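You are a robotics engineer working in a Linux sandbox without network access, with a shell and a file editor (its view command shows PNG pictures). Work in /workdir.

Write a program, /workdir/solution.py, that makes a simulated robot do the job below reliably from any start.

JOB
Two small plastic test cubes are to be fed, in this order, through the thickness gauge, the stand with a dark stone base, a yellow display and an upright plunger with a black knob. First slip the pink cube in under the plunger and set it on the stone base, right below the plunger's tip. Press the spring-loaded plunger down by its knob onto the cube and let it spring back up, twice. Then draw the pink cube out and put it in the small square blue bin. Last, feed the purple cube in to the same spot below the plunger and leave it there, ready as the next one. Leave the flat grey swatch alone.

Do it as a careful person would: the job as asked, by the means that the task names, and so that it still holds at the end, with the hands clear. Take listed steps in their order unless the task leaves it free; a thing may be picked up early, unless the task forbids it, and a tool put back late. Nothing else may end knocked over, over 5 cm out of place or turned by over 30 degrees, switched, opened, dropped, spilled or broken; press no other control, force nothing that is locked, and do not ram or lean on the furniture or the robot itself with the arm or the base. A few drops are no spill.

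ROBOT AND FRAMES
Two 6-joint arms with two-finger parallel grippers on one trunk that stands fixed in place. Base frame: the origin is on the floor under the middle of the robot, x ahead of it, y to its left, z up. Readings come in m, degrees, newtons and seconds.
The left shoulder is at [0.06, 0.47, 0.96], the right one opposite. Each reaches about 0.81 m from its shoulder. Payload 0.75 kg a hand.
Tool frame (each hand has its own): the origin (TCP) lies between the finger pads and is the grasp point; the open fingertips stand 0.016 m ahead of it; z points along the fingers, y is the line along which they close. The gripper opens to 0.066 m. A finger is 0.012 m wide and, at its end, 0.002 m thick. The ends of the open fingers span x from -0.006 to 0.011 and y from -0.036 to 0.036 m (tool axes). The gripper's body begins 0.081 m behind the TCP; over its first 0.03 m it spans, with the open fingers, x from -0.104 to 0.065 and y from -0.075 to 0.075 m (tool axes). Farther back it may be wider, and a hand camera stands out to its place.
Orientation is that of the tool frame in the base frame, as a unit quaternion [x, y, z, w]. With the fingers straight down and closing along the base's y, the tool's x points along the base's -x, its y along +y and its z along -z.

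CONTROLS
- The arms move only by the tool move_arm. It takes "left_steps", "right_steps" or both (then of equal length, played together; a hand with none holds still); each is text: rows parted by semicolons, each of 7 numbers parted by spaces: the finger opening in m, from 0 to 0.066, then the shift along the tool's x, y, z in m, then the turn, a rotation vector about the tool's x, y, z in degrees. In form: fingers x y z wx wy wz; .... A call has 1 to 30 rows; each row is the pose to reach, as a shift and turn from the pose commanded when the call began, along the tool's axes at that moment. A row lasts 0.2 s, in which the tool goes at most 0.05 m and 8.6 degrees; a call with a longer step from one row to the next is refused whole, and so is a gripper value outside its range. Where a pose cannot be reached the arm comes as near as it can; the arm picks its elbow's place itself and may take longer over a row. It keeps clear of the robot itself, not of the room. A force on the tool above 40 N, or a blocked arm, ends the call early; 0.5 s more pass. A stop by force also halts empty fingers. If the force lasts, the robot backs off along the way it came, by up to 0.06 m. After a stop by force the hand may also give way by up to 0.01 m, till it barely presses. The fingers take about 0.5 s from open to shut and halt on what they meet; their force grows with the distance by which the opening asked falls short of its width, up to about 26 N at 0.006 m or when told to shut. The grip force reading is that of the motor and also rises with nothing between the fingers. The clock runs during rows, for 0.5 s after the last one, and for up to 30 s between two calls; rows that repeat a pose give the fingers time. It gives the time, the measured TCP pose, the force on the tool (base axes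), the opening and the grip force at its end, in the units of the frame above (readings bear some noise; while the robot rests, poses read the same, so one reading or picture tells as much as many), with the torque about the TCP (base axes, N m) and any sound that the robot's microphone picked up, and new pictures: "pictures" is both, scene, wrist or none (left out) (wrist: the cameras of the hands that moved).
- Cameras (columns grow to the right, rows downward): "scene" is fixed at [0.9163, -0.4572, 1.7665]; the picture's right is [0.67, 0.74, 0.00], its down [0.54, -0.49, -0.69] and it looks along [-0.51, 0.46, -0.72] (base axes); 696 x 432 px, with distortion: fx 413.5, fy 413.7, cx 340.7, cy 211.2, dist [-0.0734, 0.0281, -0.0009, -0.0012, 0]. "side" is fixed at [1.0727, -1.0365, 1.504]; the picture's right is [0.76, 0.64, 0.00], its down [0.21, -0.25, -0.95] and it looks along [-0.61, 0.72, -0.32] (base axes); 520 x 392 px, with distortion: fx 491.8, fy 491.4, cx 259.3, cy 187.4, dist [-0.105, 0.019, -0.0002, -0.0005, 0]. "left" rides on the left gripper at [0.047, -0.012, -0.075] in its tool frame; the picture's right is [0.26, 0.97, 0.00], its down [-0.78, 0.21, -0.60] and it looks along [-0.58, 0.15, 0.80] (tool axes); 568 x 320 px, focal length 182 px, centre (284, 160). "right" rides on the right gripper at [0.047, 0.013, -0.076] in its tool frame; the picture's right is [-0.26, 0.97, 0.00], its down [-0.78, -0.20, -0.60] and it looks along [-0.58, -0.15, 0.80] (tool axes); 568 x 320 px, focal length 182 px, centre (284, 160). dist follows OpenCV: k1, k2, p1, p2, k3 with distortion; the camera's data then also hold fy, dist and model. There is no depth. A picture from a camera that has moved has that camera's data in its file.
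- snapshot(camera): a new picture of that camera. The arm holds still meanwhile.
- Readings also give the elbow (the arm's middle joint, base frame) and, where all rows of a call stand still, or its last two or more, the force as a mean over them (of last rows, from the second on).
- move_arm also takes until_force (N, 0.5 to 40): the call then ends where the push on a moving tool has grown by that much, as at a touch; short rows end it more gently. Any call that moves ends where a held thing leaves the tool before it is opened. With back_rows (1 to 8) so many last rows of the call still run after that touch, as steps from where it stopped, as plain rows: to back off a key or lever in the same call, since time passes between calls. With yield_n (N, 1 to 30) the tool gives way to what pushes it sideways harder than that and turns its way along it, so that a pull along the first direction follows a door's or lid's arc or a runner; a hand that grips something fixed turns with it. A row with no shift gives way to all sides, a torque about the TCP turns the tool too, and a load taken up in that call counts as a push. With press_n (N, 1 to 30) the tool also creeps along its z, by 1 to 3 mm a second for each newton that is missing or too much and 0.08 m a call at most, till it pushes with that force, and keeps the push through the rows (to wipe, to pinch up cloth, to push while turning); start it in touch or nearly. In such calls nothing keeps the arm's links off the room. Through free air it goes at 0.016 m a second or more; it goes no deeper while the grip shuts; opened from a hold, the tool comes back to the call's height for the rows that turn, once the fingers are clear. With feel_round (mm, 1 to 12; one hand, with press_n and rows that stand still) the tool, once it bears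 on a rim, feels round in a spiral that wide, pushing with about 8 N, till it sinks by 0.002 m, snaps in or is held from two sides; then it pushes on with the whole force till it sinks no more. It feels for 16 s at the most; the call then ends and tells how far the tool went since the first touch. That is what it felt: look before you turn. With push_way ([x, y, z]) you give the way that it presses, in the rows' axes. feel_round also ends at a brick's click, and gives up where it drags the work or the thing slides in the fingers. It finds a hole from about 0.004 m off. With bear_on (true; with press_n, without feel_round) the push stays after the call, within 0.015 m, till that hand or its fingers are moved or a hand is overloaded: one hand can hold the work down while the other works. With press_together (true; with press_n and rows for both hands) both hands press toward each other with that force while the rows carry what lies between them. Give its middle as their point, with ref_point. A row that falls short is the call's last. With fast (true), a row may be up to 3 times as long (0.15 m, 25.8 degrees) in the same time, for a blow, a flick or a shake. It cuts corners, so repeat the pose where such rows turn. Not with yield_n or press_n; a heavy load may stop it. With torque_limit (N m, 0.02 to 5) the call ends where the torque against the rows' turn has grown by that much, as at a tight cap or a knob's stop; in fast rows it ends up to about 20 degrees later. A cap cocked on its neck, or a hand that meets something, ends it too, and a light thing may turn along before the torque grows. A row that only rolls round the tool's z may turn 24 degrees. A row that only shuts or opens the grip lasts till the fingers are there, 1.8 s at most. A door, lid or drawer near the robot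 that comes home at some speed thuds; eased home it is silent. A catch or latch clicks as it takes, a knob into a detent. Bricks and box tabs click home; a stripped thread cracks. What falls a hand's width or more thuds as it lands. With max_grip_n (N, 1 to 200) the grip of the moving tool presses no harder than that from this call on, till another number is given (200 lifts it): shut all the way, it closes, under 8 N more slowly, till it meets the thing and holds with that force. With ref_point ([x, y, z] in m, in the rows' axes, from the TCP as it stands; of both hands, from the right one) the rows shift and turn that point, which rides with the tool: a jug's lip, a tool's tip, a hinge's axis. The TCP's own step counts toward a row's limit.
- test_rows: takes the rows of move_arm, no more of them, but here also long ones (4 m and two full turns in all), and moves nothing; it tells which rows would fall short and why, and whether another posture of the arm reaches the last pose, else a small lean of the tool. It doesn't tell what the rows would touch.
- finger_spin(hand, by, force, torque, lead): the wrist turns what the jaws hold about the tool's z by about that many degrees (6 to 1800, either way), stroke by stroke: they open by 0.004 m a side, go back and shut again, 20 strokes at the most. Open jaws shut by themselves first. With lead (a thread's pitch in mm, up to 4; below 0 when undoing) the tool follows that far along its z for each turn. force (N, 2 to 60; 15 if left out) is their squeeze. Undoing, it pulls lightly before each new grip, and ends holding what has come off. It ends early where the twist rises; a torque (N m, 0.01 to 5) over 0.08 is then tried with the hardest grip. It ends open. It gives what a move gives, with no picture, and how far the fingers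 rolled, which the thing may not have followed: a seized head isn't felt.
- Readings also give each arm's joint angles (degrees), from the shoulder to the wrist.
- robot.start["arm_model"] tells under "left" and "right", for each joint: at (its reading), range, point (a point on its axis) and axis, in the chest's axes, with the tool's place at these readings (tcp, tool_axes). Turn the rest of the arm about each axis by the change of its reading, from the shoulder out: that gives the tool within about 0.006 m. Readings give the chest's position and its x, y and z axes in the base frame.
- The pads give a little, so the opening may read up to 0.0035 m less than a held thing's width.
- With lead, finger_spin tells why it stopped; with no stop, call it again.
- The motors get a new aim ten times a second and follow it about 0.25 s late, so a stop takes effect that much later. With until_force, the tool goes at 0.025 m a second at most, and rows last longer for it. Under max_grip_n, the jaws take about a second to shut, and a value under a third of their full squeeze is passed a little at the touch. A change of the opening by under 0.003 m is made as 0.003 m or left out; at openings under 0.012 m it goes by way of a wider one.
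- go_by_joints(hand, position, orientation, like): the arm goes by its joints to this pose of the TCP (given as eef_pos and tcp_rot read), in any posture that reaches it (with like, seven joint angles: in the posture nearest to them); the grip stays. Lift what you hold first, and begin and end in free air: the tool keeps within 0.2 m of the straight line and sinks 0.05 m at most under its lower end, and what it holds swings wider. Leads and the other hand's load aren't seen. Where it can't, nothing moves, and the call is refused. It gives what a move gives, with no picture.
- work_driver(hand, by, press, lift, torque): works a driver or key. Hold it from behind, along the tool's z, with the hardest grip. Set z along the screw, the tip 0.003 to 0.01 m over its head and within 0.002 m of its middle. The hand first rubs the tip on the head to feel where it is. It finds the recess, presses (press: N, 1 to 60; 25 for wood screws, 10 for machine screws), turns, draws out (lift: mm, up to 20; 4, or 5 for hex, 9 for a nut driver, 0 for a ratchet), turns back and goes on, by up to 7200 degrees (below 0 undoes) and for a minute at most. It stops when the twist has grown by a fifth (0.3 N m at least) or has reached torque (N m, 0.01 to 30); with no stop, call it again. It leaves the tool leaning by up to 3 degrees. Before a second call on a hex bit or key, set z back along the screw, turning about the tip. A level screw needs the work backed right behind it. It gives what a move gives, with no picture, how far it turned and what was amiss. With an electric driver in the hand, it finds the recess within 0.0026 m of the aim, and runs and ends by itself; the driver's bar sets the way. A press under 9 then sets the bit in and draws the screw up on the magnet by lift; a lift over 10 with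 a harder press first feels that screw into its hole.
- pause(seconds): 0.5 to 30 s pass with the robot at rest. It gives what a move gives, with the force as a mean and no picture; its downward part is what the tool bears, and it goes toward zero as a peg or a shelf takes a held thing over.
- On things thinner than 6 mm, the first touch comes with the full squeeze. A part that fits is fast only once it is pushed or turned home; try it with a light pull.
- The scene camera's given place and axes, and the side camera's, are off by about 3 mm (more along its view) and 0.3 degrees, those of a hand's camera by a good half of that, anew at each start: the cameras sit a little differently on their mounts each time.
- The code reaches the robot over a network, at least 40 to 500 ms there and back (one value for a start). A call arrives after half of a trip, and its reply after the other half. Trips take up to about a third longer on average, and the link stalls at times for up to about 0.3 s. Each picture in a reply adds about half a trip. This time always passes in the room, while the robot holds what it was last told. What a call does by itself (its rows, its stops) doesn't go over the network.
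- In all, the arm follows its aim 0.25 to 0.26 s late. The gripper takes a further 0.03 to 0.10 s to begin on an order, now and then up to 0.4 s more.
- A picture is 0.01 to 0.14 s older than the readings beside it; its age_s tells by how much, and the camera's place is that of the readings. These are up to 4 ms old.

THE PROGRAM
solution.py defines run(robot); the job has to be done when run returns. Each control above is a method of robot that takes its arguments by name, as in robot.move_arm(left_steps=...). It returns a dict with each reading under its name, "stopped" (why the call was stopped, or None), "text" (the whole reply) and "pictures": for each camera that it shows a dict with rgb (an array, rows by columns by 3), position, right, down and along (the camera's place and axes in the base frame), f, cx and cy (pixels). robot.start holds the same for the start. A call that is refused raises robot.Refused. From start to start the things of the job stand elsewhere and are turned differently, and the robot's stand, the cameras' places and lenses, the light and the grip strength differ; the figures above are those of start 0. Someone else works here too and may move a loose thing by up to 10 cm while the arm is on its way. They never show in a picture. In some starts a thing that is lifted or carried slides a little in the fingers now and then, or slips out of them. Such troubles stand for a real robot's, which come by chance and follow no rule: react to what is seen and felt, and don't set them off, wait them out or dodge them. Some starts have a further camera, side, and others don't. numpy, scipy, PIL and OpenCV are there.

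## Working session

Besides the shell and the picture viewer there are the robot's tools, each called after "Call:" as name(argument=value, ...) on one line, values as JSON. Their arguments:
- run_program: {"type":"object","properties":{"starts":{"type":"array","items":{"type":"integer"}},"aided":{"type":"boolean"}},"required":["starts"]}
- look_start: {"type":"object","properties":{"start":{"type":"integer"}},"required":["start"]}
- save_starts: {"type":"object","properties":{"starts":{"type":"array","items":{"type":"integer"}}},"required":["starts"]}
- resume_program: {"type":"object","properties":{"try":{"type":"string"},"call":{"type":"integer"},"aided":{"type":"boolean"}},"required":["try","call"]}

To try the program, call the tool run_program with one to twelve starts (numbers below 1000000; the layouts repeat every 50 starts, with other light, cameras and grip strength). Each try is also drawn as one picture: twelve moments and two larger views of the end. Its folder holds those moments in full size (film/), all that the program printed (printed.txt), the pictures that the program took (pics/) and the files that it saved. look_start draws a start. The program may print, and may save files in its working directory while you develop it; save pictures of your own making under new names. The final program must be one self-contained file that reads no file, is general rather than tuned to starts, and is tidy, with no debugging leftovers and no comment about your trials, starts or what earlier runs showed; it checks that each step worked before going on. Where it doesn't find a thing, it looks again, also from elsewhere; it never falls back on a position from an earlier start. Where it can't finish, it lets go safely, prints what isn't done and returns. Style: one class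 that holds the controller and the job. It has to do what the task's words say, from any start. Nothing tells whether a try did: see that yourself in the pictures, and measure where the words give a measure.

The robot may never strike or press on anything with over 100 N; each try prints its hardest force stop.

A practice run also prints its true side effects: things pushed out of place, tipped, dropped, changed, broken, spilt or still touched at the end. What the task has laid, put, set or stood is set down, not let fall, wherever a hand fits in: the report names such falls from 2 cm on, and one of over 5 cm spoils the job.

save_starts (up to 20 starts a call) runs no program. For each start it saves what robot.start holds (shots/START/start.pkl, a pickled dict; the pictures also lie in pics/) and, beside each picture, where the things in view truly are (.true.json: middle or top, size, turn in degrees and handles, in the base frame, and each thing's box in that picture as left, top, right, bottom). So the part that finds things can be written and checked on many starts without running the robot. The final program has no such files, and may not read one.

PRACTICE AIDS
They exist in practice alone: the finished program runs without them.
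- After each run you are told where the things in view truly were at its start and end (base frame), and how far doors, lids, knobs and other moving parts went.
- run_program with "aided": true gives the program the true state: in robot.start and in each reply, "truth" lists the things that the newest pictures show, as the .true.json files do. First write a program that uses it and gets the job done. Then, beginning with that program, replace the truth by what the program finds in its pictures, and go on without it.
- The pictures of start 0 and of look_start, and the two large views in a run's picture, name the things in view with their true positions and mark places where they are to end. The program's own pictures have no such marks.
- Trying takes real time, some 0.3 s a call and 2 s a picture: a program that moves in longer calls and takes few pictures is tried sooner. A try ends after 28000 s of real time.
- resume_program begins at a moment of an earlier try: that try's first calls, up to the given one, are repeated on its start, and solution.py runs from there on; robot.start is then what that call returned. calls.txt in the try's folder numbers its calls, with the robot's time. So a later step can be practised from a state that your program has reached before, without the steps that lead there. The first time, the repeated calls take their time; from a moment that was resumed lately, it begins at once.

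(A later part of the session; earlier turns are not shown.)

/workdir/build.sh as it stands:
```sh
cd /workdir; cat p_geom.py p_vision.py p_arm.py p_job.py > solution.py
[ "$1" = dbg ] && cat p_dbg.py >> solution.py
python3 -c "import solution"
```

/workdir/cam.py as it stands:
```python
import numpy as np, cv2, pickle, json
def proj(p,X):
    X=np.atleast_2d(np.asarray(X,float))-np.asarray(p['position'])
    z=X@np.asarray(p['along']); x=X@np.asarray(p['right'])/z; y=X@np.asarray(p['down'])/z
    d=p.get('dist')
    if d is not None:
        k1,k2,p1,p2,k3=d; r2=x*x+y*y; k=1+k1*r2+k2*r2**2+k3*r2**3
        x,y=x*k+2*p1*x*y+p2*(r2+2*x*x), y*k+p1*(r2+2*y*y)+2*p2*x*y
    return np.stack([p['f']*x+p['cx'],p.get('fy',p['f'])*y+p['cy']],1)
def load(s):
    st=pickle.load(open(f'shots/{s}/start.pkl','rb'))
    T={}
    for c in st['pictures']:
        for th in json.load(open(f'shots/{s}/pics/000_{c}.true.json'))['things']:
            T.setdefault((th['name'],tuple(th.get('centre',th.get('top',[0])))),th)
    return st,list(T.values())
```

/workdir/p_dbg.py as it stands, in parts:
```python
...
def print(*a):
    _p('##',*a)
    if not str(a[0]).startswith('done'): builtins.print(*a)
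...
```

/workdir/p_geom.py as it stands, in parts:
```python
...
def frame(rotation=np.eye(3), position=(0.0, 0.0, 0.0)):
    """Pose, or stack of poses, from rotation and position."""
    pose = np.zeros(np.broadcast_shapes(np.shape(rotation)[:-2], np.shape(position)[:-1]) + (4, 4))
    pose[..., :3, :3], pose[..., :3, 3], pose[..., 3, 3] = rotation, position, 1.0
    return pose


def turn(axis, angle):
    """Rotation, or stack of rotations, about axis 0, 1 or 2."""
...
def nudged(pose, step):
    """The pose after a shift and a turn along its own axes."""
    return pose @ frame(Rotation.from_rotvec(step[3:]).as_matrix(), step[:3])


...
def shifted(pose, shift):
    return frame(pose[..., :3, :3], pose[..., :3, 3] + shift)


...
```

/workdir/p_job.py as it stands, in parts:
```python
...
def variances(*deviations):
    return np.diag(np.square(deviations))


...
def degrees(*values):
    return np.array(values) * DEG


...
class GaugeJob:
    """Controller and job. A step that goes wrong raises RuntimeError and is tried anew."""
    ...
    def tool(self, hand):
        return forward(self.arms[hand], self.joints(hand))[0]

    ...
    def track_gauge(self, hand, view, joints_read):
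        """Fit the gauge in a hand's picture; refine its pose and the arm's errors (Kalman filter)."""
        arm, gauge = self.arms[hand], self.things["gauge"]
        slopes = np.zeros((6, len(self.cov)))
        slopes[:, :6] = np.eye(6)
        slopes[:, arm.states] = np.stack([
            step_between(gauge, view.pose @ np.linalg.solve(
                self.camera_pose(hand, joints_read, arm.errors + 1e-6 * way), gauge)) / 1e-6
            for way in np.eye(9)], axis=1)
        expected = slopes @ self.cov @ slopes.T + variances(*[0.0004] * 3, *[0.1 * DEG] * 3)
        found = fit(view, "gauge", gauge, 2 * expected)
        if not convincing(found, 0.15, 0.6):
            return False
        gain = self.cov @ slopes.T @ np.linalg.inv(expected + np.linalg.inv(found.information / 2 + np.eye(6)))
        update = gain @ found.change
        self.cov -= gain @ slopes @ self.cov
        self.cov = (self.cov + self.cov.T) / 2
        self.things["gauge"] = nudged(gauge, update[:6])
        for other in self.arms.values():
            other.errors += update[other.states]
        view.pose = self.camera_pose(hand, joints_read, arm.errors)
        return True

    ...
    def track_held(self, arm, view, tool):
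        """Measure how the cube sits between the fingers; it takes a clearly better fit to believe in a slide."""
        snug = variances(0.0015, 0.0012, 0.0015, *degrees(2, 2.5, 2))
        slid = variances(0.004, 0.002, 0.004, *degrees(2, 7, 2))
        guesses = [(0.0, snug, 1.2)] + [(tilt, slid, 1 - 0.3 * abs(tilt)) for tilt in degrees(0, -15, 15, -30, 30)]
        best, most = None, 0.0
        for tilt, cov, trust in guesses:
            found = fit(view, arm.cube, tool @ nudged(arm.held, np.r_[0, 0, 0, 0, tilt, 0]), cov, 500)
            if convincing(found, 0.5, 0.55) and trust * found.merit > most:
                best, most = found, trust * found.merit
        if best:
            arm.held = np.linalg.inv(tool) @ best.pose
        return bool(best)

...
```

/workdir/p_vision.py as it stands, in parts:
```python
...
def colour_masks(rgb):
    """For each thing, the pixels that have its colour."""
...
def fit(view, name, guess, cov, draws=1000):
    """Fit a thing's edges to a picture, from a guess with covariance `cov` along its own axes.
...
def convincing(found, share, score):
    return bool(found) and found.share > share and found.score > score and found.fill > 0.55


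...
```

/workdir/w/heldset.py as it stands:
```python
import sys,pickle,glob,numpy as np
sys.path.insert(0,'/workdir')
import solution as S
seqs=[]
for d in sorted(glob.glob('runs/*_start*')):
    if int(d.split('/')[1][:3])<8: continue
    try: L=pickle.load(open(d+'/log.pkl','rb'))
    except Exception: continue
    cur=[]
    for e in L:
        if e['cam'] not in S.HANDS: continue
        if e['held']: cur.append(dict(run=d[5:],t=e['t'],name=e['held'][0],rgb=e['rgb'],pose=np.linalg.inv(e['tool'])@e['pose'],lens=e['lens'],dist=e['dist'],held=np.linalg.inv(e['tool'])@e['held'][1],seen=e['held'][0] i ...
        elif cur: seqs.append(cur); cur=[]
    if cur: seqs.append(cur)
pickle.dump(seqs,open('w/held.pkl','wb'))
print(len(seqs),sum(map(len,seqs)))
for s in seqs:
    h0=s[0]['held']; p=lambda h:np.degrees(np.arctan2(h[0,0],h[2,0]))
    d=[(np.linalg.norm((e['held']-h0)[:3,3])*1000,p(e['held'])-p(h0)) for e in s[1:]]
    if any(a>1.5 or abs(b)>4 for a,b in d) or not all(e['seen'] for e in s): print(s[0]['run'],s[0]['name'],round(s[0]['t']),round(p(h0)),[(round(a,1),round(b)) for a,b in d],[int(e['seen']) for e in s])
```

```bash
cd /workdir && cat > w/ht.py <<'E'
import sys,pickle,numpy as np,time,importlib.util,re
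from types import SimpleNamespace as NS
sys.path.insert(0,'/workdir')
src=''.join(open(f'/workdir/p_{n}.py').read() for n in ('geom','vision','arm','job'))
def load(*subs):
    s=src
    for a,b in subs:
        assert a in s,a
        s=s.replace(a,b)
    m=type(sys)('m'); exec(s,m.__dict__); return m
seqs=pickle.load(open('/workdir/w/held.pkl','rb'))
P=lambda h:np.degrees(np.arctan2(h[0,0],h[2,0]))
def view(S,e):
    rgb=e['rgb'].astype('f4'); return NS(pose=e['pose'],lens=e['lens'],dist=e['dist'],rgb=rgb,masks=S.colour_masks(rgb),blind=np.zeros(rgb.shape[:2],'u1'),solids={})
def test(title,S,verbose=False,step=1):
    t0=time.time(); rng=np.random.default_rng(1); A=[];B=[]; miss=0; missb=0
    for s in seqs[::step]:
        name=s[0]['name']; a=NS(cube=name,held=s[0]['held']); S.GaugeJob.track_held(None,a,view(S,s[0]),np.eye(4)); ref=a.held
        for e in s[1:]:
            v=view(S,e); a=NS(cube=name,held=ref); ok=S.GaugeJob.track_held(None,a,v,np.eye(4)); miss+=not ok
            A.append((np.linalg.norm((a.held-ref)[:3,3])*1e3,abs(P(a.held)-P(ref))))
            if verbose and (A[-1][0]>2.5 or A[-1][1]>6 or not ok): print('  ',f"{e['run']}:{e['t']:.0f}:{name}",np.round(A[-1],1),ok)
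            g=S.nudged(ref,np.r_[rng.uniform(-.005,.005),0,rng.uniform(-.005,.005),0,rng.uniform(-.35,.35),0])
            a=NS(cube=name,held=g); ok=S.GaugeJob.track_held(None,a,v,np.eye(4)); missb+=not ok
            B.append((np.linalg.norm((a.held-ref)[:3,3])*1e3,abs(P(a.held)-P(ref))))
    A,B=np.array(A),np.array(B)
    f=lambda A:f"med {np.median(A,0).round(1)} p90 {np.percentile(A,90,axis=0).round(1)} bad {((A[:,0]>2.5)|(A[:,1]>6)).sum()}/{len(A)}"
    print(title,'| still',f(A),'unseen',miss,'| slid',f(B),'unseen',missb,f'{time.time()-t0:.0f}s',flush=True)
E
cat > w/ht1.py <<'E'
from ht import *
ST='''    strength = np.where(cues[ok].any(axis=1)[:, None], np.einsum("nsc,nc->ns", fall, cues[ok]).clip(0),
                        np.sqrt((fall ** 2).mean(axis=2)))'''
def anyk(k): return (ST,f'''    plain = np.sqrt((fall ** 2).mean(axis=2))
    strength = np.where(cues[ok].any(axis=1)[:, None], np.maximum(np.einsum("nsc,nc->ns", fall, cues[ok]), {k}*plain), plain)''')
def logk(c,k): return ('fall = colours[:, :-2] - colours[:, 2:]',f'colours = {k}*np.log(colours.clip(0)+{c}); fall = colours[:, :-2] - colours[:, 2:]')
cw=lambda w:('CREASE_WEIGHT = 0.3',f'CREASE_WEIGHT = {w}')
V={'base':[], 'any.5':[anyk(.5)], 'any.5cw.8':[anyk(.5),cw(.8)], 'cw.8':[cw(.8)], 'log':[logk(10,100)], 'logcw.8':[logk(10,100),cw(.8)],'logany':[logk(10,100),anyk(.4),cw(.8)], 'any1':[anyk(1),cw(.95)]}
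if __name__=='__main__':
  for k in list(V)[int(sys.argv[1])::2]: test(k,load(*V[k]))
E
cd w; export OMP_NUM_THREADS=1; (python3 ht1.py 0 > o1.txt 2>&1 &  python3 ht1.py 1 > o2.txt 2>&1; wait); cat o1.txt o2.txt
```

```text
base | still med [0.9 0.7] p90 [1.9 1.9] bad 18/200 unseen 10 | slid med [1.6 1.4] p90 [ 3.3 12. ] bad 71/200 unseen 8 80s
any.5cw.8 | still med [0.8 0.6] p90 [1.9 3.5] bad 16/200 unseen 9 | slid med [1.7 1.5] p90 [ 3.2 12.4] bad 64/200 unseen 8 77s
log | still med [1.2 1.1] p90 [2.6 4.3] bad 29/200 unseen 8 | slid med [2.2 3. ] p90 [ 4.1 13.3] bad 114/200 unseen 8 76s
logany | still med [1.1 1. ] p90 [2.7 5.1] bad 30/200 unseen 8 | slid med [2.1 3.1] p90 [ 4.1 12. ] bad 99/200 unseen 8 77s
any.5 | still med [0.8 0.6] p90 [1.8 2.7] bad 16/200 unseen 8 | slid med [1.9 2. ] p90 [ 3.4 13.3] bad 81/200 unseen 9 79s
cw.8 | still med [1.  0.7] p90 [2.2 2.5] bad 23/200 unseen 9 | slid med [1.6 1.2] p90 [ 3.4 11.6] bad 64/200 unseen 9 73s
logcw.8 | still med [1.4 0.9] p90 [2.7 5.5] bad 34/200 unseen 10 | slid med [2.2 2.8] p90 [ 4.1 13. ] bad 107/200 unseen 8 76s
any1 | still med [0.8 0.6] p90 [2.4 5.7] bad 23/200 unseen 7 | slid med [1.8 1.9] p90 [ 3.4 12.3] bad 71/200 unseen 8 76s
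```

```bash
cd /workdir/w && cat > ht2.py <<'E'
from ht import *
S=load()
D=S.DEG
snug=S.variances(0.0015,0.0012,0.0015,*S.degrees(2,2.5,2)); slid=S.variances(0.004,0.002,0.004,*S.degrees(2,7,2)); tight=S.variances(*[.0003]*3,*S.degrees(.5,.5,.5))
for s in seqs:
    name=s[0]['name']; ref=s[0]['held']
    for e in s[1:]:
        if abs(P(e['held'])-P(ref))>6 or not e['seen']:
            v=view(S,e); o=[]
            for tilt,c in [(0,tight),(0,snug),(0,slid),(-15,slid),(15,slid),(30,slid)]:
                f=S.fit(v,name,S.nudged(ref,np.r_[0,0,0,0,tilt*D,0]),c,500)
                o.append(f"{P(f.pose)-P(ref):.0f}:m{f.merit:.2f} s{f.score:.2f} f{f.fill:.2f}")
            print(e['run'][4:],round(e['t']),name[:2],' | '.join(o))
E
python3 ht2.py
```

```text
start2 229 pu 0:m0.96 s0.78 f0.02 | -0:m1.20 s0.80 f0.00 | -0:m1.20 s0.78 f0.00 | -0:m1.20 s0.78 f0.00 | 8:m1.11 s0.59 f0.21 | 10:m1.09 s0.53 f0.21
start4 261 pu -0:m1.08 s0.88 f0.44 | 0:m1.46 s0.89 f0.43 | 0:m1.47 s0.89 f0.43 | -0:m1.45 s0.92 f0.43 | 11:m0.93 s0.75 f0.60 | 15:m1.19 s0.78 f0.90
start5 252 pu 0:m1.09 s0.84 f0.35 | 1:m1.28 s0.92 f0.26 | 1:m1.23 s0.87 f0.35 | 0:m1.24 s0.87 f0.35 | 1:m1.22 s0.87 f0.35 | 1:m1.19 s0.87 f0.35
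start6 202 pi -0:m0.45 s0.34 f1.00 | 1:m1.00 s0.75 f1.00 | 10:m1.27 s0.89 f1.00 | 2:m1.06 s0.75 f1.00 | 15:m1.22 s0.96 f1.00 | 15:m1.25 s0.96 f1.00
start6 205 pi 0:m0.42 s0.36 f1.00 | 1:m1.33 s0.94 f1.00 | 14:m1.40 s0.99 f1.00 | 1:m1.32 s0.94 f1.00 | 14:m1.44 s0.97 f1.00 | 15:m1.44 s0.97 f1.00
start6 244 pu 0:m0.69 s0.70 f1.00 | 7:m1.16 s0.95 f1.00 | 8:m1.34 s1.00 f1.00 | 8:m1.26 s1.00 f1.00 | 8:m1.32 s1.00 f1.00 | 23:m1.26 s0.89 f1.00
start6 247 pu 0:m0.48 s0.62 f1.00 | 6:m0.87 s0.93 f1.00 | 8:m1.12 s0.94 f1.00 | 8:m0.98 s0.94 f1.00 | 9:m1.12 s0.97 f1.00 | 9:m1.03 s0.88 f1.00
start6 250 pu -0:m0.31 s0.37 f1.00 | 6:m0.70 s0.82 f1.00 | 7:m0.86 s0.86 f1.00 | 7:m0.81 s0.83 f1.00 | 8:m0.83 s0.86 f1.00 | 9:m0.85 s0.83 f1.00
start10 176 pu 0:m0.92 s0.80 f0.35 | 0:m0.93 s0.84 f0.35 | 0:m0.95 s0.81 f0.35 | 0:m0.94 s0.81 f0.35 | 1:m0.95 s0.84 f0.35 | 22:m0.76 s0.65 f0.69
start10 179 pu 0:m0.91 s0.81 f0.07 | 0:m0.93 s0.81 f0.07 | 0:m0.94 s0.81 f0.07 | 0:m0.94 s0.81 f0.07 | 1:m0.93 s0.81 f0.07 | 1:m0.91 s0.81 f0.07
start13 182 pi 0:m1.05 s0.91 f1.00 | 1:m1.16 s0.92 f1.00 | 3:m1.24 s0.94 f1.00 | -7:m1.01 s0.78 f1.00 | 7:m1.51 s0.95 f1.00 | 8:m1.31 s0.92 f1.00
start13 187 pi 0:m0.86 s0.95 f1.00 | 1:m1.23 s0.97 f1.00 | 4:m1.27 s1.00 f1.00 | -7:m1.43 s0.92 f1.00 | 7:m1.23 s0.93 f1.00 | 8:m1.20 s0.93 f1.00
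start7 248 pu -0:m1.42 s0.84 f0.26 | -0:m1.50 s0.84 f0.24 | -0:m1.50 s0.87 f0.24 | -1:m1.51 s0.87 f0.26 | -0:m1.48 s0.81 f0.24 | 42:m1.13 s0.63 f0.00
start7 252 pu -0:m1.32 s0.81 f0.26 | -0:m1.40 s0.81 f0.26 | -0:m1.38 s0.81 f0.26 | -1:m1.39 s0.81 f0.26 | -0:m1.35 s0.81 f0.26 | 42:m1.14 s0.69 f0.00
start7 255 pu -0:m1.04 s0.65 f0.41 | -1:m1.32 s0.71 f0.41 | -1:m1.37 s0.67 f0.41 | -1:m1.36 s0.67 f0.41 | -1:m1.35 s0.70 f0.41 | 27:m0.91 s0.62 f0.38
start14 209 pu -0:m1.38 s0.89 f0.35 | -1:m1.48 s0.86 f0.33 | -1:m1.48 s0.86 f0.33 | -1:m1.48 s0.86 f0.33 | -0:m1.48 s0.86 f0.33 | 39:m0.98 s0.71 f0.21
start14 211 pu -0:m1.36 s0.89 f0.50 | -1:m1.43 s0.89 f0.48 | -1:m1.43 s0.92 f0.50 | -1:m1.42 s0.89 f0.50 | -0:m1.41 s0.92 f0.48 | 40:m1.00 s0.69 f0.62
start14 214 pu -0:m1.11 s0.78 f0.54 | -1:m1.27 s0.78 f0.52 | -1:m1.26 s0.78 f0.52 | -1:m1.27 s0.78 f0.52 | 17:m1.03 s0.64 f0.52 | 40:m0.78 s0.58 f0.48
start14 285 pu -0:m0.26 s0.40 f0.90 | -0:m0.47 s0.64 f0.95 | 0:m0.46 s0.64 f0.95 | -12:m0.47 s0.61 f0.95 | 4:m0.54 s0.51 f1.00 | 30:m0.33 s0.34 f1.00
start15 41 pi 0:m1.52 s0.92 f0.33 | 0:m1.57 s1.00 f0.31 | 1:m1.57 s1.00 f0.31 | 0:m1.56 s1.00 f0.31 | 14:m1.26 s0.78 f0.52 | 1:m1.52 s1.00 f0.31
start15 211 pu 0:m1.16 s0.89 f0.31 | 0:m1.18 s0.89 f0.31 | 0:m1.19 s0.89 f0.31 | -0:m1.18 s0.89 f0.31 | 13:m0.90 s0.75 f0.42 | 18:m0.95 s0.88 f0.65
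start15 214 pu -0:m0.94 s0.81 f1.00 | -0:m1.05 s0.84 f1.00 | -0:m1.05 s0.81 f1.00 | -1:m1.05 s0.81 f1.00 | 11:m0.63 s0.66 f0.93 | 1:m1.00 s0.81 f1.00
start17 40 pi 0:m0.91 s0.94 f0.43 | 1:m1.25 s0.92 f0.39 | 1:m1.23 s0.92 f0.39 | 1:m1.24 s0.94 f0.39 | 2:m1.23 s0.94 f0.39 | 27:m0.97 s0.79 f0.65
start19 269 pu 0:m0.52 s0.58 f1.00 | 5:m1.13 s0.86 f1.00 | 6:m1.16 s0.91 f1.00 | 6:m1.16 s0.91 f1.00 | 14:m1.13 s0.84 f1.00 | 23:m1.14 s0.88 f1.00
start19 271 pu -0:m0.50 s0.59 f1.00 | 5:m1.02 s0.83 f1.00 | 6:m1.06 s0.88 f1.00 | 6:m1.05 s0.86 f1.00 | 7:m1.08 s0.86 f1.00 | 24:m0.62 s0.66 f1.00
start22 40 pi 0:m1.62 s1.00 f0.43 | 0:m1.68 s0.97 f0.43 | 0:m1.70 s0.97 f0.48 | -0:m1.70 s1.00 f0.48 | 0:m1.69 s0.97 f0.43 | 1:m1.67 s0.97 f0.43
start22 217 pu 0:m1.21 s0.86 f0.00 | 1:m1.34 s0.86 f0.00 | 1:m1.36 s0.86 f0.00 | 0:m1.37 s0.84 f0.00 | 15:m0.88 s0.64 f0.00 | 18:m1.09 s0.75 f0.00
```

```bash
cd /workdir && sed -i "s/dist=e\['dist'\],held/dist=e['dist'],tool=e['tool'],held/" w/heldset.py && python3 w/heldset.py | head -1; cd w; python3 - <<'E'
s=open('ht.py').read()
a=s.index("        name=s[0]['name']; a=NS"); b=s.index("            v=view(S,e); a=NS")
s=s[:a]+'''        name=s[0]['name']; tool=s[0]['tool']; up=S.turn(2,np.arctan2(tool[1,2],tool[0,2])); g0=S.frame(tool[:3,:3].T@up,np.median([e['held'][:3,3] for e in s],0))
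        ref=g0
        for e in s:
'''+s[b:]
open('ht.py','w').write(s)
E
cat > ht3.py <<'E'
from ht1 import *
nf=('if convincing(found, 0.5, 0.55) and trust','if found and found.score > 0.55 and trust')
tr=lambda t:('snug, 1.2)',f'snug, {t})')
V={'base':[], 'nofill':[nf], 'nofill1.35':[nf,tr(1.35)], 'nofill any.5':[nf,anyk(.5)], 'nofill cw.6':[nf,cw(.6)],'nofill any.5 cw.6':[nf,cw(.6),anyk(.5)]}
for k in list(V)[int(sys.argv[1])::2]: test(k,load(*V[k]),verbose=k=='nofill')
E
export OMP_NUM_THREADS=1; (python3 ht3.py 0 > o1.txt 2>&1 &  python3 ht3.py 1 > o2.txt 2>&1; wait); cat o1.txt o2.txt
```

```text
76 276
base | still med [0.7 0.5] p90 [1.4 1.6] bad 8/276 unseen 10 | slid med [1.4 1.2] p90 [3.2 9.1] bad 69/276 unseen 7 84s
nofill1.35 | still med [0.7 0.5] p90 [1.4 1.5] bad 2/276 unseen 0 | slid med [1.6 1.4] p90 [3.2 8.9] bad 82/276 unseen 0 87s
nofill cw.6 | still med [0.8 0.5] p90 [1.5 1.6] bad 7/276 unseen 0 | slid med [1.3 1.1] p90 [2.8 5.6] bad 54/276 unseen 0 88s
   011_start14:283:purple [0.4 7.3] True
   011_start14:285:purple [0.5 8.4] True
   011_start19:262:purple [1.7 7. ] True
nofill | still med [0.7 0.5] p90 [1.4 1.5] bad 3/276 unseen 0 | slid med [1.3 1.1] p90 [2.9 6.6] bad 57/276 unseen 0 85s
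nofill any.5 | still med [0.9 0.6] p90 [1.5 2.4] bad 2/276 unseen 0 | slid med [1.6 1.6] p90 [ 3.4 11. ] bad 91/276 unseen 0 84s
nofill any.5 cw.6 | still med [0.9 0.6] p90 [1.5 2.2] bad 1/276 unseen 0 | slid med [1.7 1.6] p90 [ 3.4 10.8] bad 84/276 unseen 0 83s
```

```bash
cd /workdir && python3 - <<'E'
s=open('p_job.py').read()
old='if convincing(found, 0.5, 0.55) and trust * found.merit > most:'
assert old in s
s=s.replace(old,'if found and found.score > 0.55 and trust * found.merit > most:')
open('p_job.py','w').write(s)
E
sh build.sh dbg; cat > w/nearfill.py <<'E'
import sys,pickle,glob,numpy as np
from types import SimpleNamespace as NS
sys.path.insert(0,'/workdir')
import solution as S
R=[]
for d in sorted(glob.glob('runs/*_start*')):
    if int(d.split('/')[1][:3])<8: continue
    for e in pickle.load(open(d+'/log.pkl','rb')):
        if e['cam'] not in S.HANDS or e['held']: continue
        for n in S.CUBES:
            if n not in e['things']: continue
            p=e['things'][n]; r=np.linalg.norm(p[:3,3]-e['pose'][:3,3])
            if r>0.17: continue
            rgb=e['rgb'].astype('f4'); v=NS(pose=e['pose'],lens=e['lens'],dist=e['dist'],rgb=rgb,masks=S.colour_masks(rgb),blind=e['blind'],solids={k:x for k,x in e['things'].items() if k in('gauge','bin')})
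            f=S.fit(v,n,p,S.variances(.001,.001,.001,*S.degrees(1,1,2)),300)
            if f and f.share>.35:
                R.append((f.fill,f.score))
                if f.fill<.8 or n not in e['seen']: print(f"{d[5:]}:{e['t']:.0f}:{n}",f"r{r:.2f} z{p[2,3]:.2f} fill {f.fill:.2f} score {f.score:.2f} share {f.share:.2f}",n in e['seen'])
print(len(R))
E
python3 w/nearfill.py
```

```text
008_start1:159:purple r0.10 z0.87 fill 1.00 score 0.42 share 0.56 False
008_start3:23:purple r0.16 z0.87 fill 0.79 score 0.66 share 0.78 True
010_start13:31:purple r0.17 z0.87 fill 0.48 score 0.72 share 1.00 True
011_start14:185:purple r0.12 z0.87 fill 0.00 score 0.01 share 1.00 False
011_start19:167:pink r0.12 z0.90 fill 1.00 score 0.42 share 1.00 False
011_start21:151:pink r0.12 z0.90 fill 1.00 score 0.42 share 1.00 False
011_start23:25:purple r0.16 z0.87 fill 0.52 score 0.59 share 1.00 True
172
```

```bash
cd /workdir && awk '/press the plunger a second/{f=1} f&&/put the pink/{exit} f' runs/011_start19/dbg.txt | sed 's/ err .*//' | cut -c1-150
```

```text
## done: press the plunger a second time
[135] look scene (0.4s) bin [571.3, -252.4, 861.6]/24 purple [343.3, -72.1, 869.4]/66 
[135] travel left [440, 97, 995] az -50 pitch 50 q [-43, 12, 96, -9, 33, 13]
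[139] look left (0.2s) gauge [515.5, -8.4, 891.0]/-0 pink [513.4, -8.9, 901.4]/-2
   bin_way ['right'] ('right', 5.7, np.float64(2.5)) 0.2s
   bin_way ['left'] None 0.0s
[139] travel right [441, -105, 1011] az 50 pitch 58 q [42, 13, 87, 6, 47, -10]
[139] travel left [286, 391, 1160] az 73 pitch 88 q [-21, -20, 91, 2, 109, 0]
[151] look right (0.2s) bin [570.7, -248.9, 862.1]/24 gauge [520.8, -3.5, 891.2]/1 pink [513.3, -8.3, 901.8]/-2
[151] travel right [484, -112, 1005] az 70 pitch 50 q [32, 19, 83, 32, 49, -53]
[154] look right (0.1s) gauge [520.9, -3.2, 891.2]/1 pink [514.0, -8.2, 901.9]/-1
[154] travel right [410, -54, 1005] az 20 pitch 50 q [58, 17, 86, -32, 48, 54]
[159] look right (0.2s) bin [573.4, -248.5, 861.8]/25 gauge [521.0, -3.2, 891.1]/1 pink [514.0, -7.3, 902.2]/-1
[161] travel right [433, -6, 925] az -1 pitch 22 q [68, 41, 79, -80, 61, 113]
[164] look right (0.3s) bin [577.5, -246.1, 861.8]/24 gauge [521.3, -1.4, 891.2]/1 pink [515.6, -7.3, 903.1]/-1
   glide [481.6, -6.9, 917.3] miss [-0.2, -2.3, -0.8] F [-9.8, -14.7, 3.3] w 0.0421
[167] look right (0.4s) bin [579.2, -245.6, 861.8]/24 gauge [521.2, -1.2, 891.2]/1
   glide [433.1, -6.4, 925.4] miss [0.0, 0.3, -3.9] F [8.9, 16.8, -6.0] w 0.0421
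[170] travel right [460, -71, 973] az 40 pitch 50 q [46, 19, 90, -8, 31, 12]
[174] look right (0.5s) bin [577.9, -242.4, 861.9]/24 gauge [521.2, -0.9, 891.1]/1 pink [559.2, -9.9, 901.2]/-0
   bin_way ['right'] ('right', 5.6, np.float64(1.3)) 0.2s
   bin_way ['left'] None 0.0s
[174] travel right [531, -87, 924] az 58 pitch 22 q [31, 30, 99, 119, 28, -133]
[182] look right (0.1s) gauge [520.5, -1.0, 891.0]/1 pink [557.0, -10.6, 901.8]/0
   glide [553.3, -48.4, 916.0] miss [0.5, 0.4, 1.3] F [-12.0, -9.6, 4.2] w 0.066
[184] look right (0.1s) gauge [520.4, -1.0, 891.0]/1 pink [556.4, -11.2, 902.1]/1
   glide [567.1, -26.1, 910.3] miss [0.0, 0.8, 0.4] F [-13.0, -11.3, 3.8] w 0.066
   glide [530.5, -87.5, 924.4] miss [-0.7, 0.1, -4.0] F [13.3, 9.4, -7.3] w 0.0191
[192] look right (0.2s) gauge [520.3, -1.0, 891.0]/1 held [3.8, 0.7, 2.2] p-22
## set aside right
[192] travel right [360, -33, 928] az 90 pitch 52 q [46, 21, 95, 40, 42, -69]
   glide [360.4, -3.1, 898.0] miss [-0.4, -0.2, 2.2] F [-8.6, -12.3, 1.7] w 0.0191
   glide [360.4, -3.1, 883.0] miss [-0.2, 0.1, -0.2] F [3.2, 2.3, 5.1] w 0.0191
   glide [360.4, -3.1, 879.0] miss [-0.2, 0.5, 1.4] F [-2.9, -2.8, 6.0] w 0.0191
   push at [361.5, -2.6, 880.4] miss [1.2, 0.4, 3.0] F [0.6, 2.0, 9.5]
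   push at [361.6, -2.4, 880.3] miss [1.2, 0.6, 2.9] F [-0.1, -1.0, 12.3]
   push at [361.5, -2.5, 880.4] miss [1.1, 0.6, 3.1] F [-2.4, -1.6, 9.4]
   push at [361.4, -2.5, 880.4] miss [1.0, 0.6, 3.0] F [-5.3, -4.1, 10.9]
   push at [361.5, -2.6, 880.4] miss [1.1, 0.5, 3.0] F [1.3, 0.9, 15.9]
   push at [361.5, -2.5, 880.5] miss [1.1, 0.6, 3.1] F [-5.6, -6.6, 13.9]
   glide [360.4, -33.1, 928.0] miss [0.5, -0.2, 0.0] F [10.8, 13.0, -4.3] w 0.0421
   bin_way ['right'] ('right', 4.4, np.float64(1.5)) 0.2s
   bin_way ['left'] None 0.0s
[212] travel right [359, -60, 933] az 88 pitch 44 q [42, 16, 106, 58, 37, -87]
[214] look right (0.2s) gauge [520.2, -0.9, 890.9]/1 pink [361.4, -5.8, 869.8]/85 purple [349.5, -66.1, 870.7]/66
   glide [360.5, -29.1, 900.0] miss [0.7, 1.1, 0.1] F [-8.5, -10.7, 2.3] w 0.0421
[217] look right (0.2s) pink [361.4, -5.7, 869.8]/86 purple [350.0, -65.3, 870.7]/67
   glide [361.3, -9.0, 880.0] miss [-0.4, -0.3, 0.1] F [-8.8, -10.4, 3.4] w 0.0421
   glide [361.7, -8.4, 909.9] miss [0.2, 1.3, -0.5] F [-0.8, -0.8, -9.4] w 0.0191
[222] look right (0.3s) gauge [520.2, -0.8, 890.9]/1 held [5.0, 0.1, 8.1] p-44
   bin_way ['right'] ('right', 1.8, np.float64(1.4)) 0.2s
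   bin_way ['right'] ('right', 1.8, np.float64(1.4)) 0.2s
[222] travel right [518, -265, 947] az 20 pitch 68 q [25, 17, 92, -2, 49, 6]
[228] look right (0.3s) bin [577.0, -241.0, 861.5]/24 held [5.3, 0.4, 7.4] p-45
   glide [584.2, -240.7, 941.7] miss [-0.7, 0.0, -1.1] F [-18.7, -6.4, -3.7] w 0.0191
[231] look right (0.3s) bin [576.0, -239.4, 861.8]/23 gauge [520.4, -0.4, 891.0]/1 held [5.7, 0.4, 7.2] p-43
   glide [582.4, -237.7, 902.4] miss [-1.3, 0.6, -2.4] F [3.7, 1.4, 5.9] w 0.0191
   glide [582.4, -237.7, 902.4] miss [0.4, 0.9, -0.3] F [-18.1, -7.6, -1.1] w 0.0191
   glide [582.4, -237.7, 891.4] miss [0.7, -0.2, 1.8] F [1.6, 1.9, 3.9] w 0.0191
   push at [582.6, -238.1, 889.4] miss [0.3, -0.5, -0.7] F [3.8, 2.2, 4.6]
   push at [582.9, -238.3, 888.3] miss [0.6, -0.7, 1.9] F [6.6, 2.7, 7.2]
   push at [583.6, -238.2, 888.3] miss [1.2, -0.5, 3.0] F [2.6, 0.6, 8.3]
   glide [518.4, -264.6, 946.7] miss [-0.3, 0.6, 1.3] F [16.5, 6.3, 1.0] w 0.0281
[245] look right (0.1s) bin [576.8, -239.1, 861.5]/23
```

View /workdir/runs/011_start19/film.png

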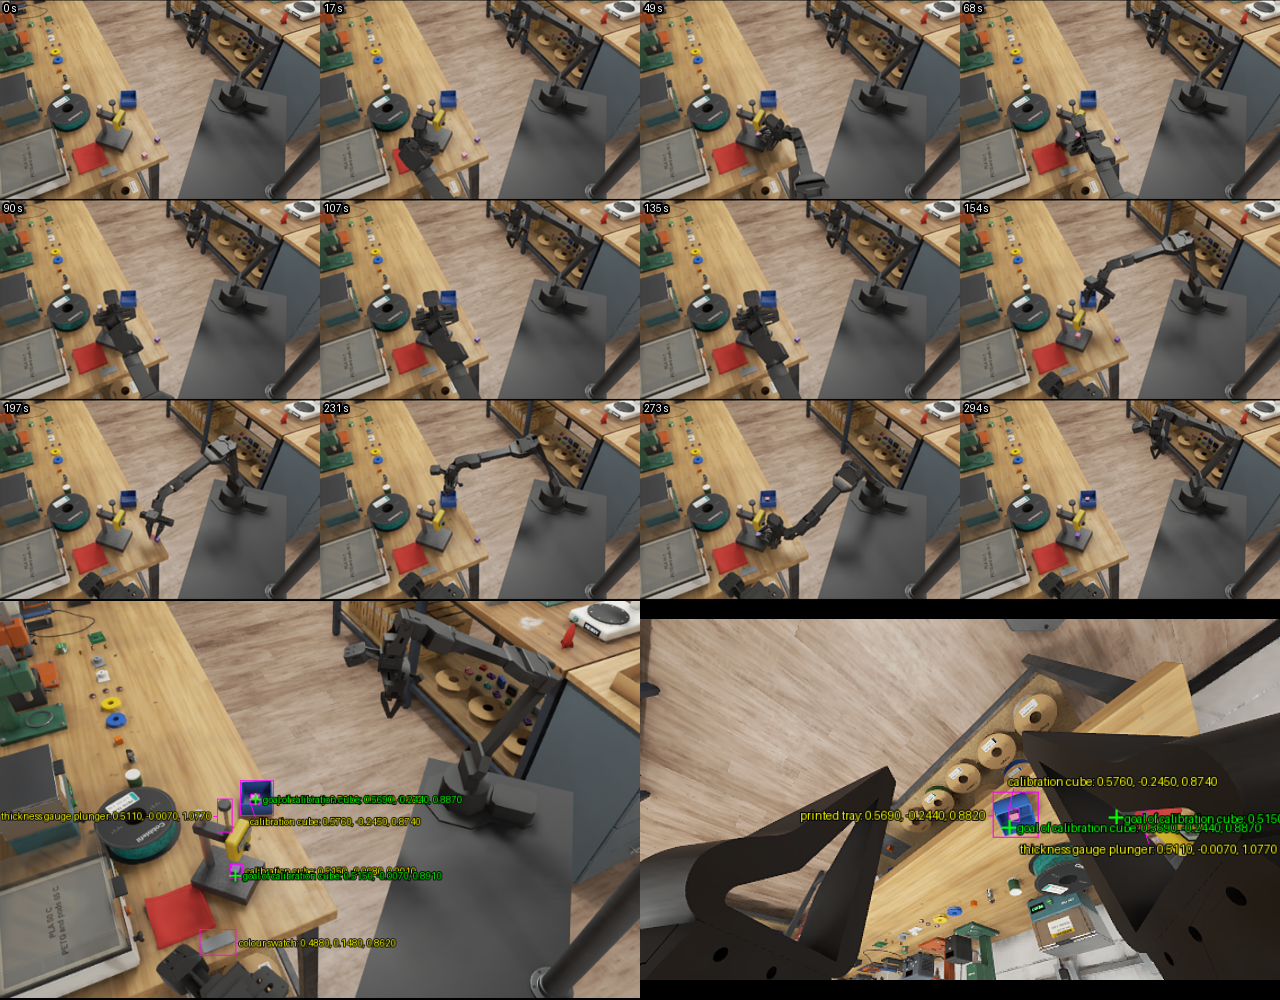

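```bash
cd /workdir && python3 - <<'E'
s=open('p_job.py').read()
old='''        self.things["gauge"] = nudged(gauge, update[:6])
'''
new='''        # The other things' places were measured against the gauge, so they shift with it.
        self.things = {name: shifted(pose, gauge[:3, :3] @ update[:3] * [1, 1, 0])
                       for name, pose in self.things.items()}
        self.things["gauge"] = nudged(gauge, update[:6])
'''
assert old in s
s=s.replace(old,new)
open('p_job.py','w').write(s)
E
sh build.sh dbg; cat fake.py | head -150
```

```text
import sys,time,traceback,numpy as np
from types import SimpleNamespace
src=''.join(open(f).read() for f in ('p_geom.py','p_vision.py','p_arm.py','p_job.py'))
exec(compile(src,'joined','exec')); open('joined','w').write(src)
from cam import load
USUAL_LAG[:]=0
class Ref(Exception): pass
def truth(s):
    st,T=load(s)
    A=[t for t in T if 'anvil' in t['name']][0]
    C=[t for t in T if 'calibration cube' in t['name'] and t['centre'][2]<.9 and t['centre'][0]<.6][:2];B=[t for t in T if 'printed tray' in t['name']][0]
    f=lambda p,z,y: frame(turn(2,y*DEG),[p[0],p[1],z])
    return st,dict(gauge=f(A['top'],.891,A['yaw']+90)@frame(turn(1,-1.3*DEG)),pink=f(C[0]['centre'],.87,C[0]['yaw']),purple=f(C[1]['centre'],.87,C[1]['yaw']),bin=f(B['centre'],.86,B['yaw']))
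class Fake(GaugeJob):
    def __init__(s,n,mode,seed=0):
        st,s.T=truth(n); s.rng=np.random.default_rng(n*100+seed); s.mode=mode; s.out=[]; s.rows=0; s.looks=0; s.grip={}; s.minroom=1; s.moved=False; s.slips=0; s.notes=[]; s.minq=180
        def gbj(hand,position,orientation,like):
            s.reading=dict(s.reading); s.reading[hand+'_eef_pos']=position; s.reading[hand+'_tcp_rot']=orientation; return s.reading
        super().__init__(SimpleNamespace(start=st,Refused=Ref,go_by_joints=gbj)); s.reading=dict(st)
    def free(s,name,p):
        g=s.T['gauge']; r=.06 if name=='bin' else .02; q=np.r_[p[:2],.87]
        if q[0]<.325+r or box_distance(local(g,q),GAUGE_PARTS['stone'])<r+.005: return False
        if any(box_distance(local(g,q),b)<r for b in KEEP_OUT): return False
        if max(np.hypot(*(q-a.shoulder)[:2]) for a in s.arms.values())>.98 or min(np.hypot(*(q-a.shoulder)[:2]) for a in s.arms.values())>.78: return False
        return all(np.hypot(*(s.T[o][:2,3]-p[:2]))>r+(.06 if o=='bin' else .018) for o in ('pink','purple','bin') if o!=name)
    def shove(s,name,centre,lo,hi):
        for _ in range(200):
            a=s.rng.uniform(0,7); p=centre+s.rng.uniform(lo,hi)*np.array([np.cos(a),np.sin(a),0]); p[2]=.86 if name=='bin' else .87
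            if s.free(name,p): s.T[name]=frame(turn(2,s.rng.uniform(0,7)),p); return
    def send(s,hand,aims,rest=1):
        arm=s.arms[hand]; aims=np.array(list(aims) or [arm.aim]); s.rows+=len(aims)+rest+3
        s.minq=min(s.minq,aims[:,2].min()/DEG)
        q=aims[-1]; s.top=max(getattr(s,'top',0),forward(arm,aims)[0][:,2,3].max()); s.front=min(getattr(s,'front',1),forward(arm,aims)[0][:,0,3].min() if arm.cube else 1); pose=forward(arm,q)[0]; s.reading['stopped']=None
        keep=s.things; s.things=dict(s.T); fp=s.first_places; s.first_places={'gauge':s.T['gauge']}
        ign=('knob','plunger','pink','purple') if arm.exit else ()
        room=s.clearance(hand,aims,s.reading[hand+'_gripper_width'],arm.held,ign,True).min() if not(arm.exit and arm.cube and len(aims)==1) else 1
        s.things=keep; s.first_places=fp
        if room<s.minroom: s.minroom=room; s.where=sys._getframe(2).f_code.co_name+'/'+sys._getframe(3).f_code.co_name
        g=s.T['gauge']; tip=local(g,placed(pose,[PRESS_POINT]))[0]
        if np.hypot(*tip[:2])<.012 and .15<tip[2]<KNOB_TOP-STROKE: pose=shifted(pose,(KNOB_TOP-STROKE-tip[2])*UP)
        if hand in s.grip:
            n,h=s.grip[hand]; c=pose@h; low=placed(c,skin(CUBE_BOX,CUBE))[:,2].min()
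            fl=.891 if box_distance(local(g,c[:3,3])*[1,1,0],GAUGE_PARTS['stone'])<=0 else .864 if np.abs(local(s.T['bin'],c[:3,3])[:2]).max()<.04 else .86
            if low<fl: pose=shifted(pose,(fl-low)*UP); c=pose@h
            s.T[n]=c
            if arm.opening>0:
                if low-fl>.012: s.notes.append(f'fall{(low-fl)*1000:.0f}')
                lean=c[:3,2]*[1,1,0]; s.T[n]=frame(turn(2,np.arctan2(pose[1,2],pose[0,2])),np.r_[c[:2,3],fl+.01]-.2*lean*.05); del s.grip[hand]
            elif s.mode=='slip' and len(aims)>3 and s.slips<2 and s.rng.random()<.15:
                s.slips+=1; del s.grip[hand]; s.notes.append('slip')
                if fl==.86: s.shove(n,c[:3,3].copy(),0,.04)
                if s.T[n] is c: s.T[n]=frame(turn(2,s.rng.uniform(0,7)),np.r_[c[:2,3],fl+.01])
        elif arm.opening==0 and s.reading[hand+'_gripper_width']>.02:
            for n in CUBES:
                d=local(pose,s.T[n][:3,3])-GRIP_POINT
                if np.hypot(d[0],d[2])<.009 and abs(d[1])<s.reading[hand+'_gripper_width']/2-.008:
                    h=np.linalg.inv(pose)@frame(turn(2,np.arctan2(pose[1,2],pose[0,2])),s.T[n][:3,3]); h[1,3]=0; s.grip[hand]=(n,h)
        s.reading[hand+'_gripper_width']=.019 if hand in s.grip else arm.opening
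        s.reading[hand+'_eef_pos']=pose[:3,3]; s.reading[hand+'_tcp_rot']=Rotation.from_matrix(pose[:3,:3]).as_quat()
        arm.command,arm.aim=pose,q
        if s.mode in('pink','purple','bin') and not s.moved and np.linalg.norm(pose[:3,3]-s.T[s.mode][:3,3])<.13:
            s.moved=True; s.shove(s.mode,s.T[s.mode][:3,3].copy(),.04,.1)
        if s.mode=='stone' and s.presses==2 and not s.moved and np.linalg.norm(pose[:3,3]-s.T['pink'][:3,3])<.1:
            s.moved=True
            while True:
                p=s.rng.uniform([-.042,-.047],[.082,.047])
                if .04<np.hypot(*p)<.1 and np.hypot(p[0]-.0656,p[1])>.028: break
            s.T['pink']=frame(s.T['pink'][:3,:3],placed(g,[[*p,.01]])[0]); s.notes.append(f'@{p[0]*1000:.0f},{p[1]*1000:.0f}')
        if arm.cube and hand not in s.grip:
            name,arm.cube,arm.held=arm.cube,None,None; s.note(name,s.tool(hand),BENCH,.02); s.lost.add(name); raise RuntimeError('slipped')
    def survey(s,view,close): 
        for n,p in s.T.items(): s.upd(n)
        return set(s.T)
    def upd(s,n): s.things[n]=s.T[n].copy(); s.first_places.setdefault(n,s.things[n]); s.lost.discard(n)
    def look(s,cam):
        s.looks+=1; seen=set()
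        if cam not in HANDS:
            for n in s.T:
                if not s.holder(n) and s.rng.random()<.6 and np.abs(local(s.T['bin'],s.T[n][:3,3])[:2]).max()>.04 or n=='bin' and s.rng.random()<.6: s.upd(n)
            return None
        arm=s.arms[cam]; v=s.__dict__.setdefault('v'+cam,None) or make_view(s.robot.start['pictures'][cam]); s.__dict__['v'+cam]=v
        tool=s.tool(cam); v.pose=tool@arm.camera; v.blind[:]=0
        if arm.cube: blind_out(v,placed(tool@arm.held,skin(CUBE_BOX,CUBE))); seen.add(arm.cube); arm.held=s.grip[cam][1]
        for finger in finger_sections(s.reading[cam+'_gripper_width'],FINGER[:,0]):
            for k in range(len(FINGER)-1): blind_out(v,placed(tool,finger[k:k+2].reshape(-1,3)))
        for n in s.T:
            if s.holder(n): continue
            v.solids={o:p for o,p in s.T.items() if not s.holder(o)} if n!='gauge' else {}
            sc=edge_scan(v,n,s.T[n],2); same=n not in s.lost and np.linalg.norm((s.T[n]-s.things[n])[:3,3])<.006
            if sc and sc.share>(.15 if n=='gauge' else .35 if same else .55) and (same or unit(v.pose[:3,3]-s.T[n][:3,3])[2]>.17): s.upd(n); seen.add(n)
            elif n!='gauge' and not same and n not in s.lost:
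                sc=edge_scan(v,n,s.things[n],2)
                if sc and sc.share>.6: s.lost.add(n)
        s.seen=seen; return v
    def knob_is_up(s,hand): return True
    def pink_in_bin(s):
        s.look(s.nearest_hands()[0])
        return np.abs(local(s.T['bin'],s.T['pink'][:3,3])[:2]).max()<.035
    def set_aside(s,hand):
        if s.arms[hand].cube: s.notes.append('aside')
        super().set_aside(hand)
    def pick(s,hand,name,rough):
        steep=rough
        s.notes.append(hand[0].upper()+name[1]+'!'*steep); super().pick(hand,name,steep)
if __name__=='__main__':
    mode=sys.argv[1]; ns=eval(sys.argv[2]); real=print
    for n in ns:
        out=[]; print=lambda *a: out.append(' '.join(map(str,a)))
        j=Fake(n,mode,int(sys.argv[3]) if len(sys.argv)>3 else 0); t=time.process_time()
        try: j.run()
        except Exception: out.append('not '+traceback.format_exc())
        bad=[o for o in out if not o.startswith('done') and not o.startswith('not done')]
        ok=not any(o.startswith('not') for o in out)
        real(n,'ok ' if ok else 'FAIL',f'{j.rows*.2:.0f}s L{j.looks} cpu{time.process_time()-t:.0f} room{j.minroom*1000:.0f}'+(f'({j.where})' if j.minroom<.003 else '')+f' el{j.minq:.0f} top{j.top:.2f} x{j.front:.2f}',' '.join(j.notes),'|',sorted(set(b.split(': ',1)[-1] if not b.startswith('not') else b for b in bad)) or '',flush=True)
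```

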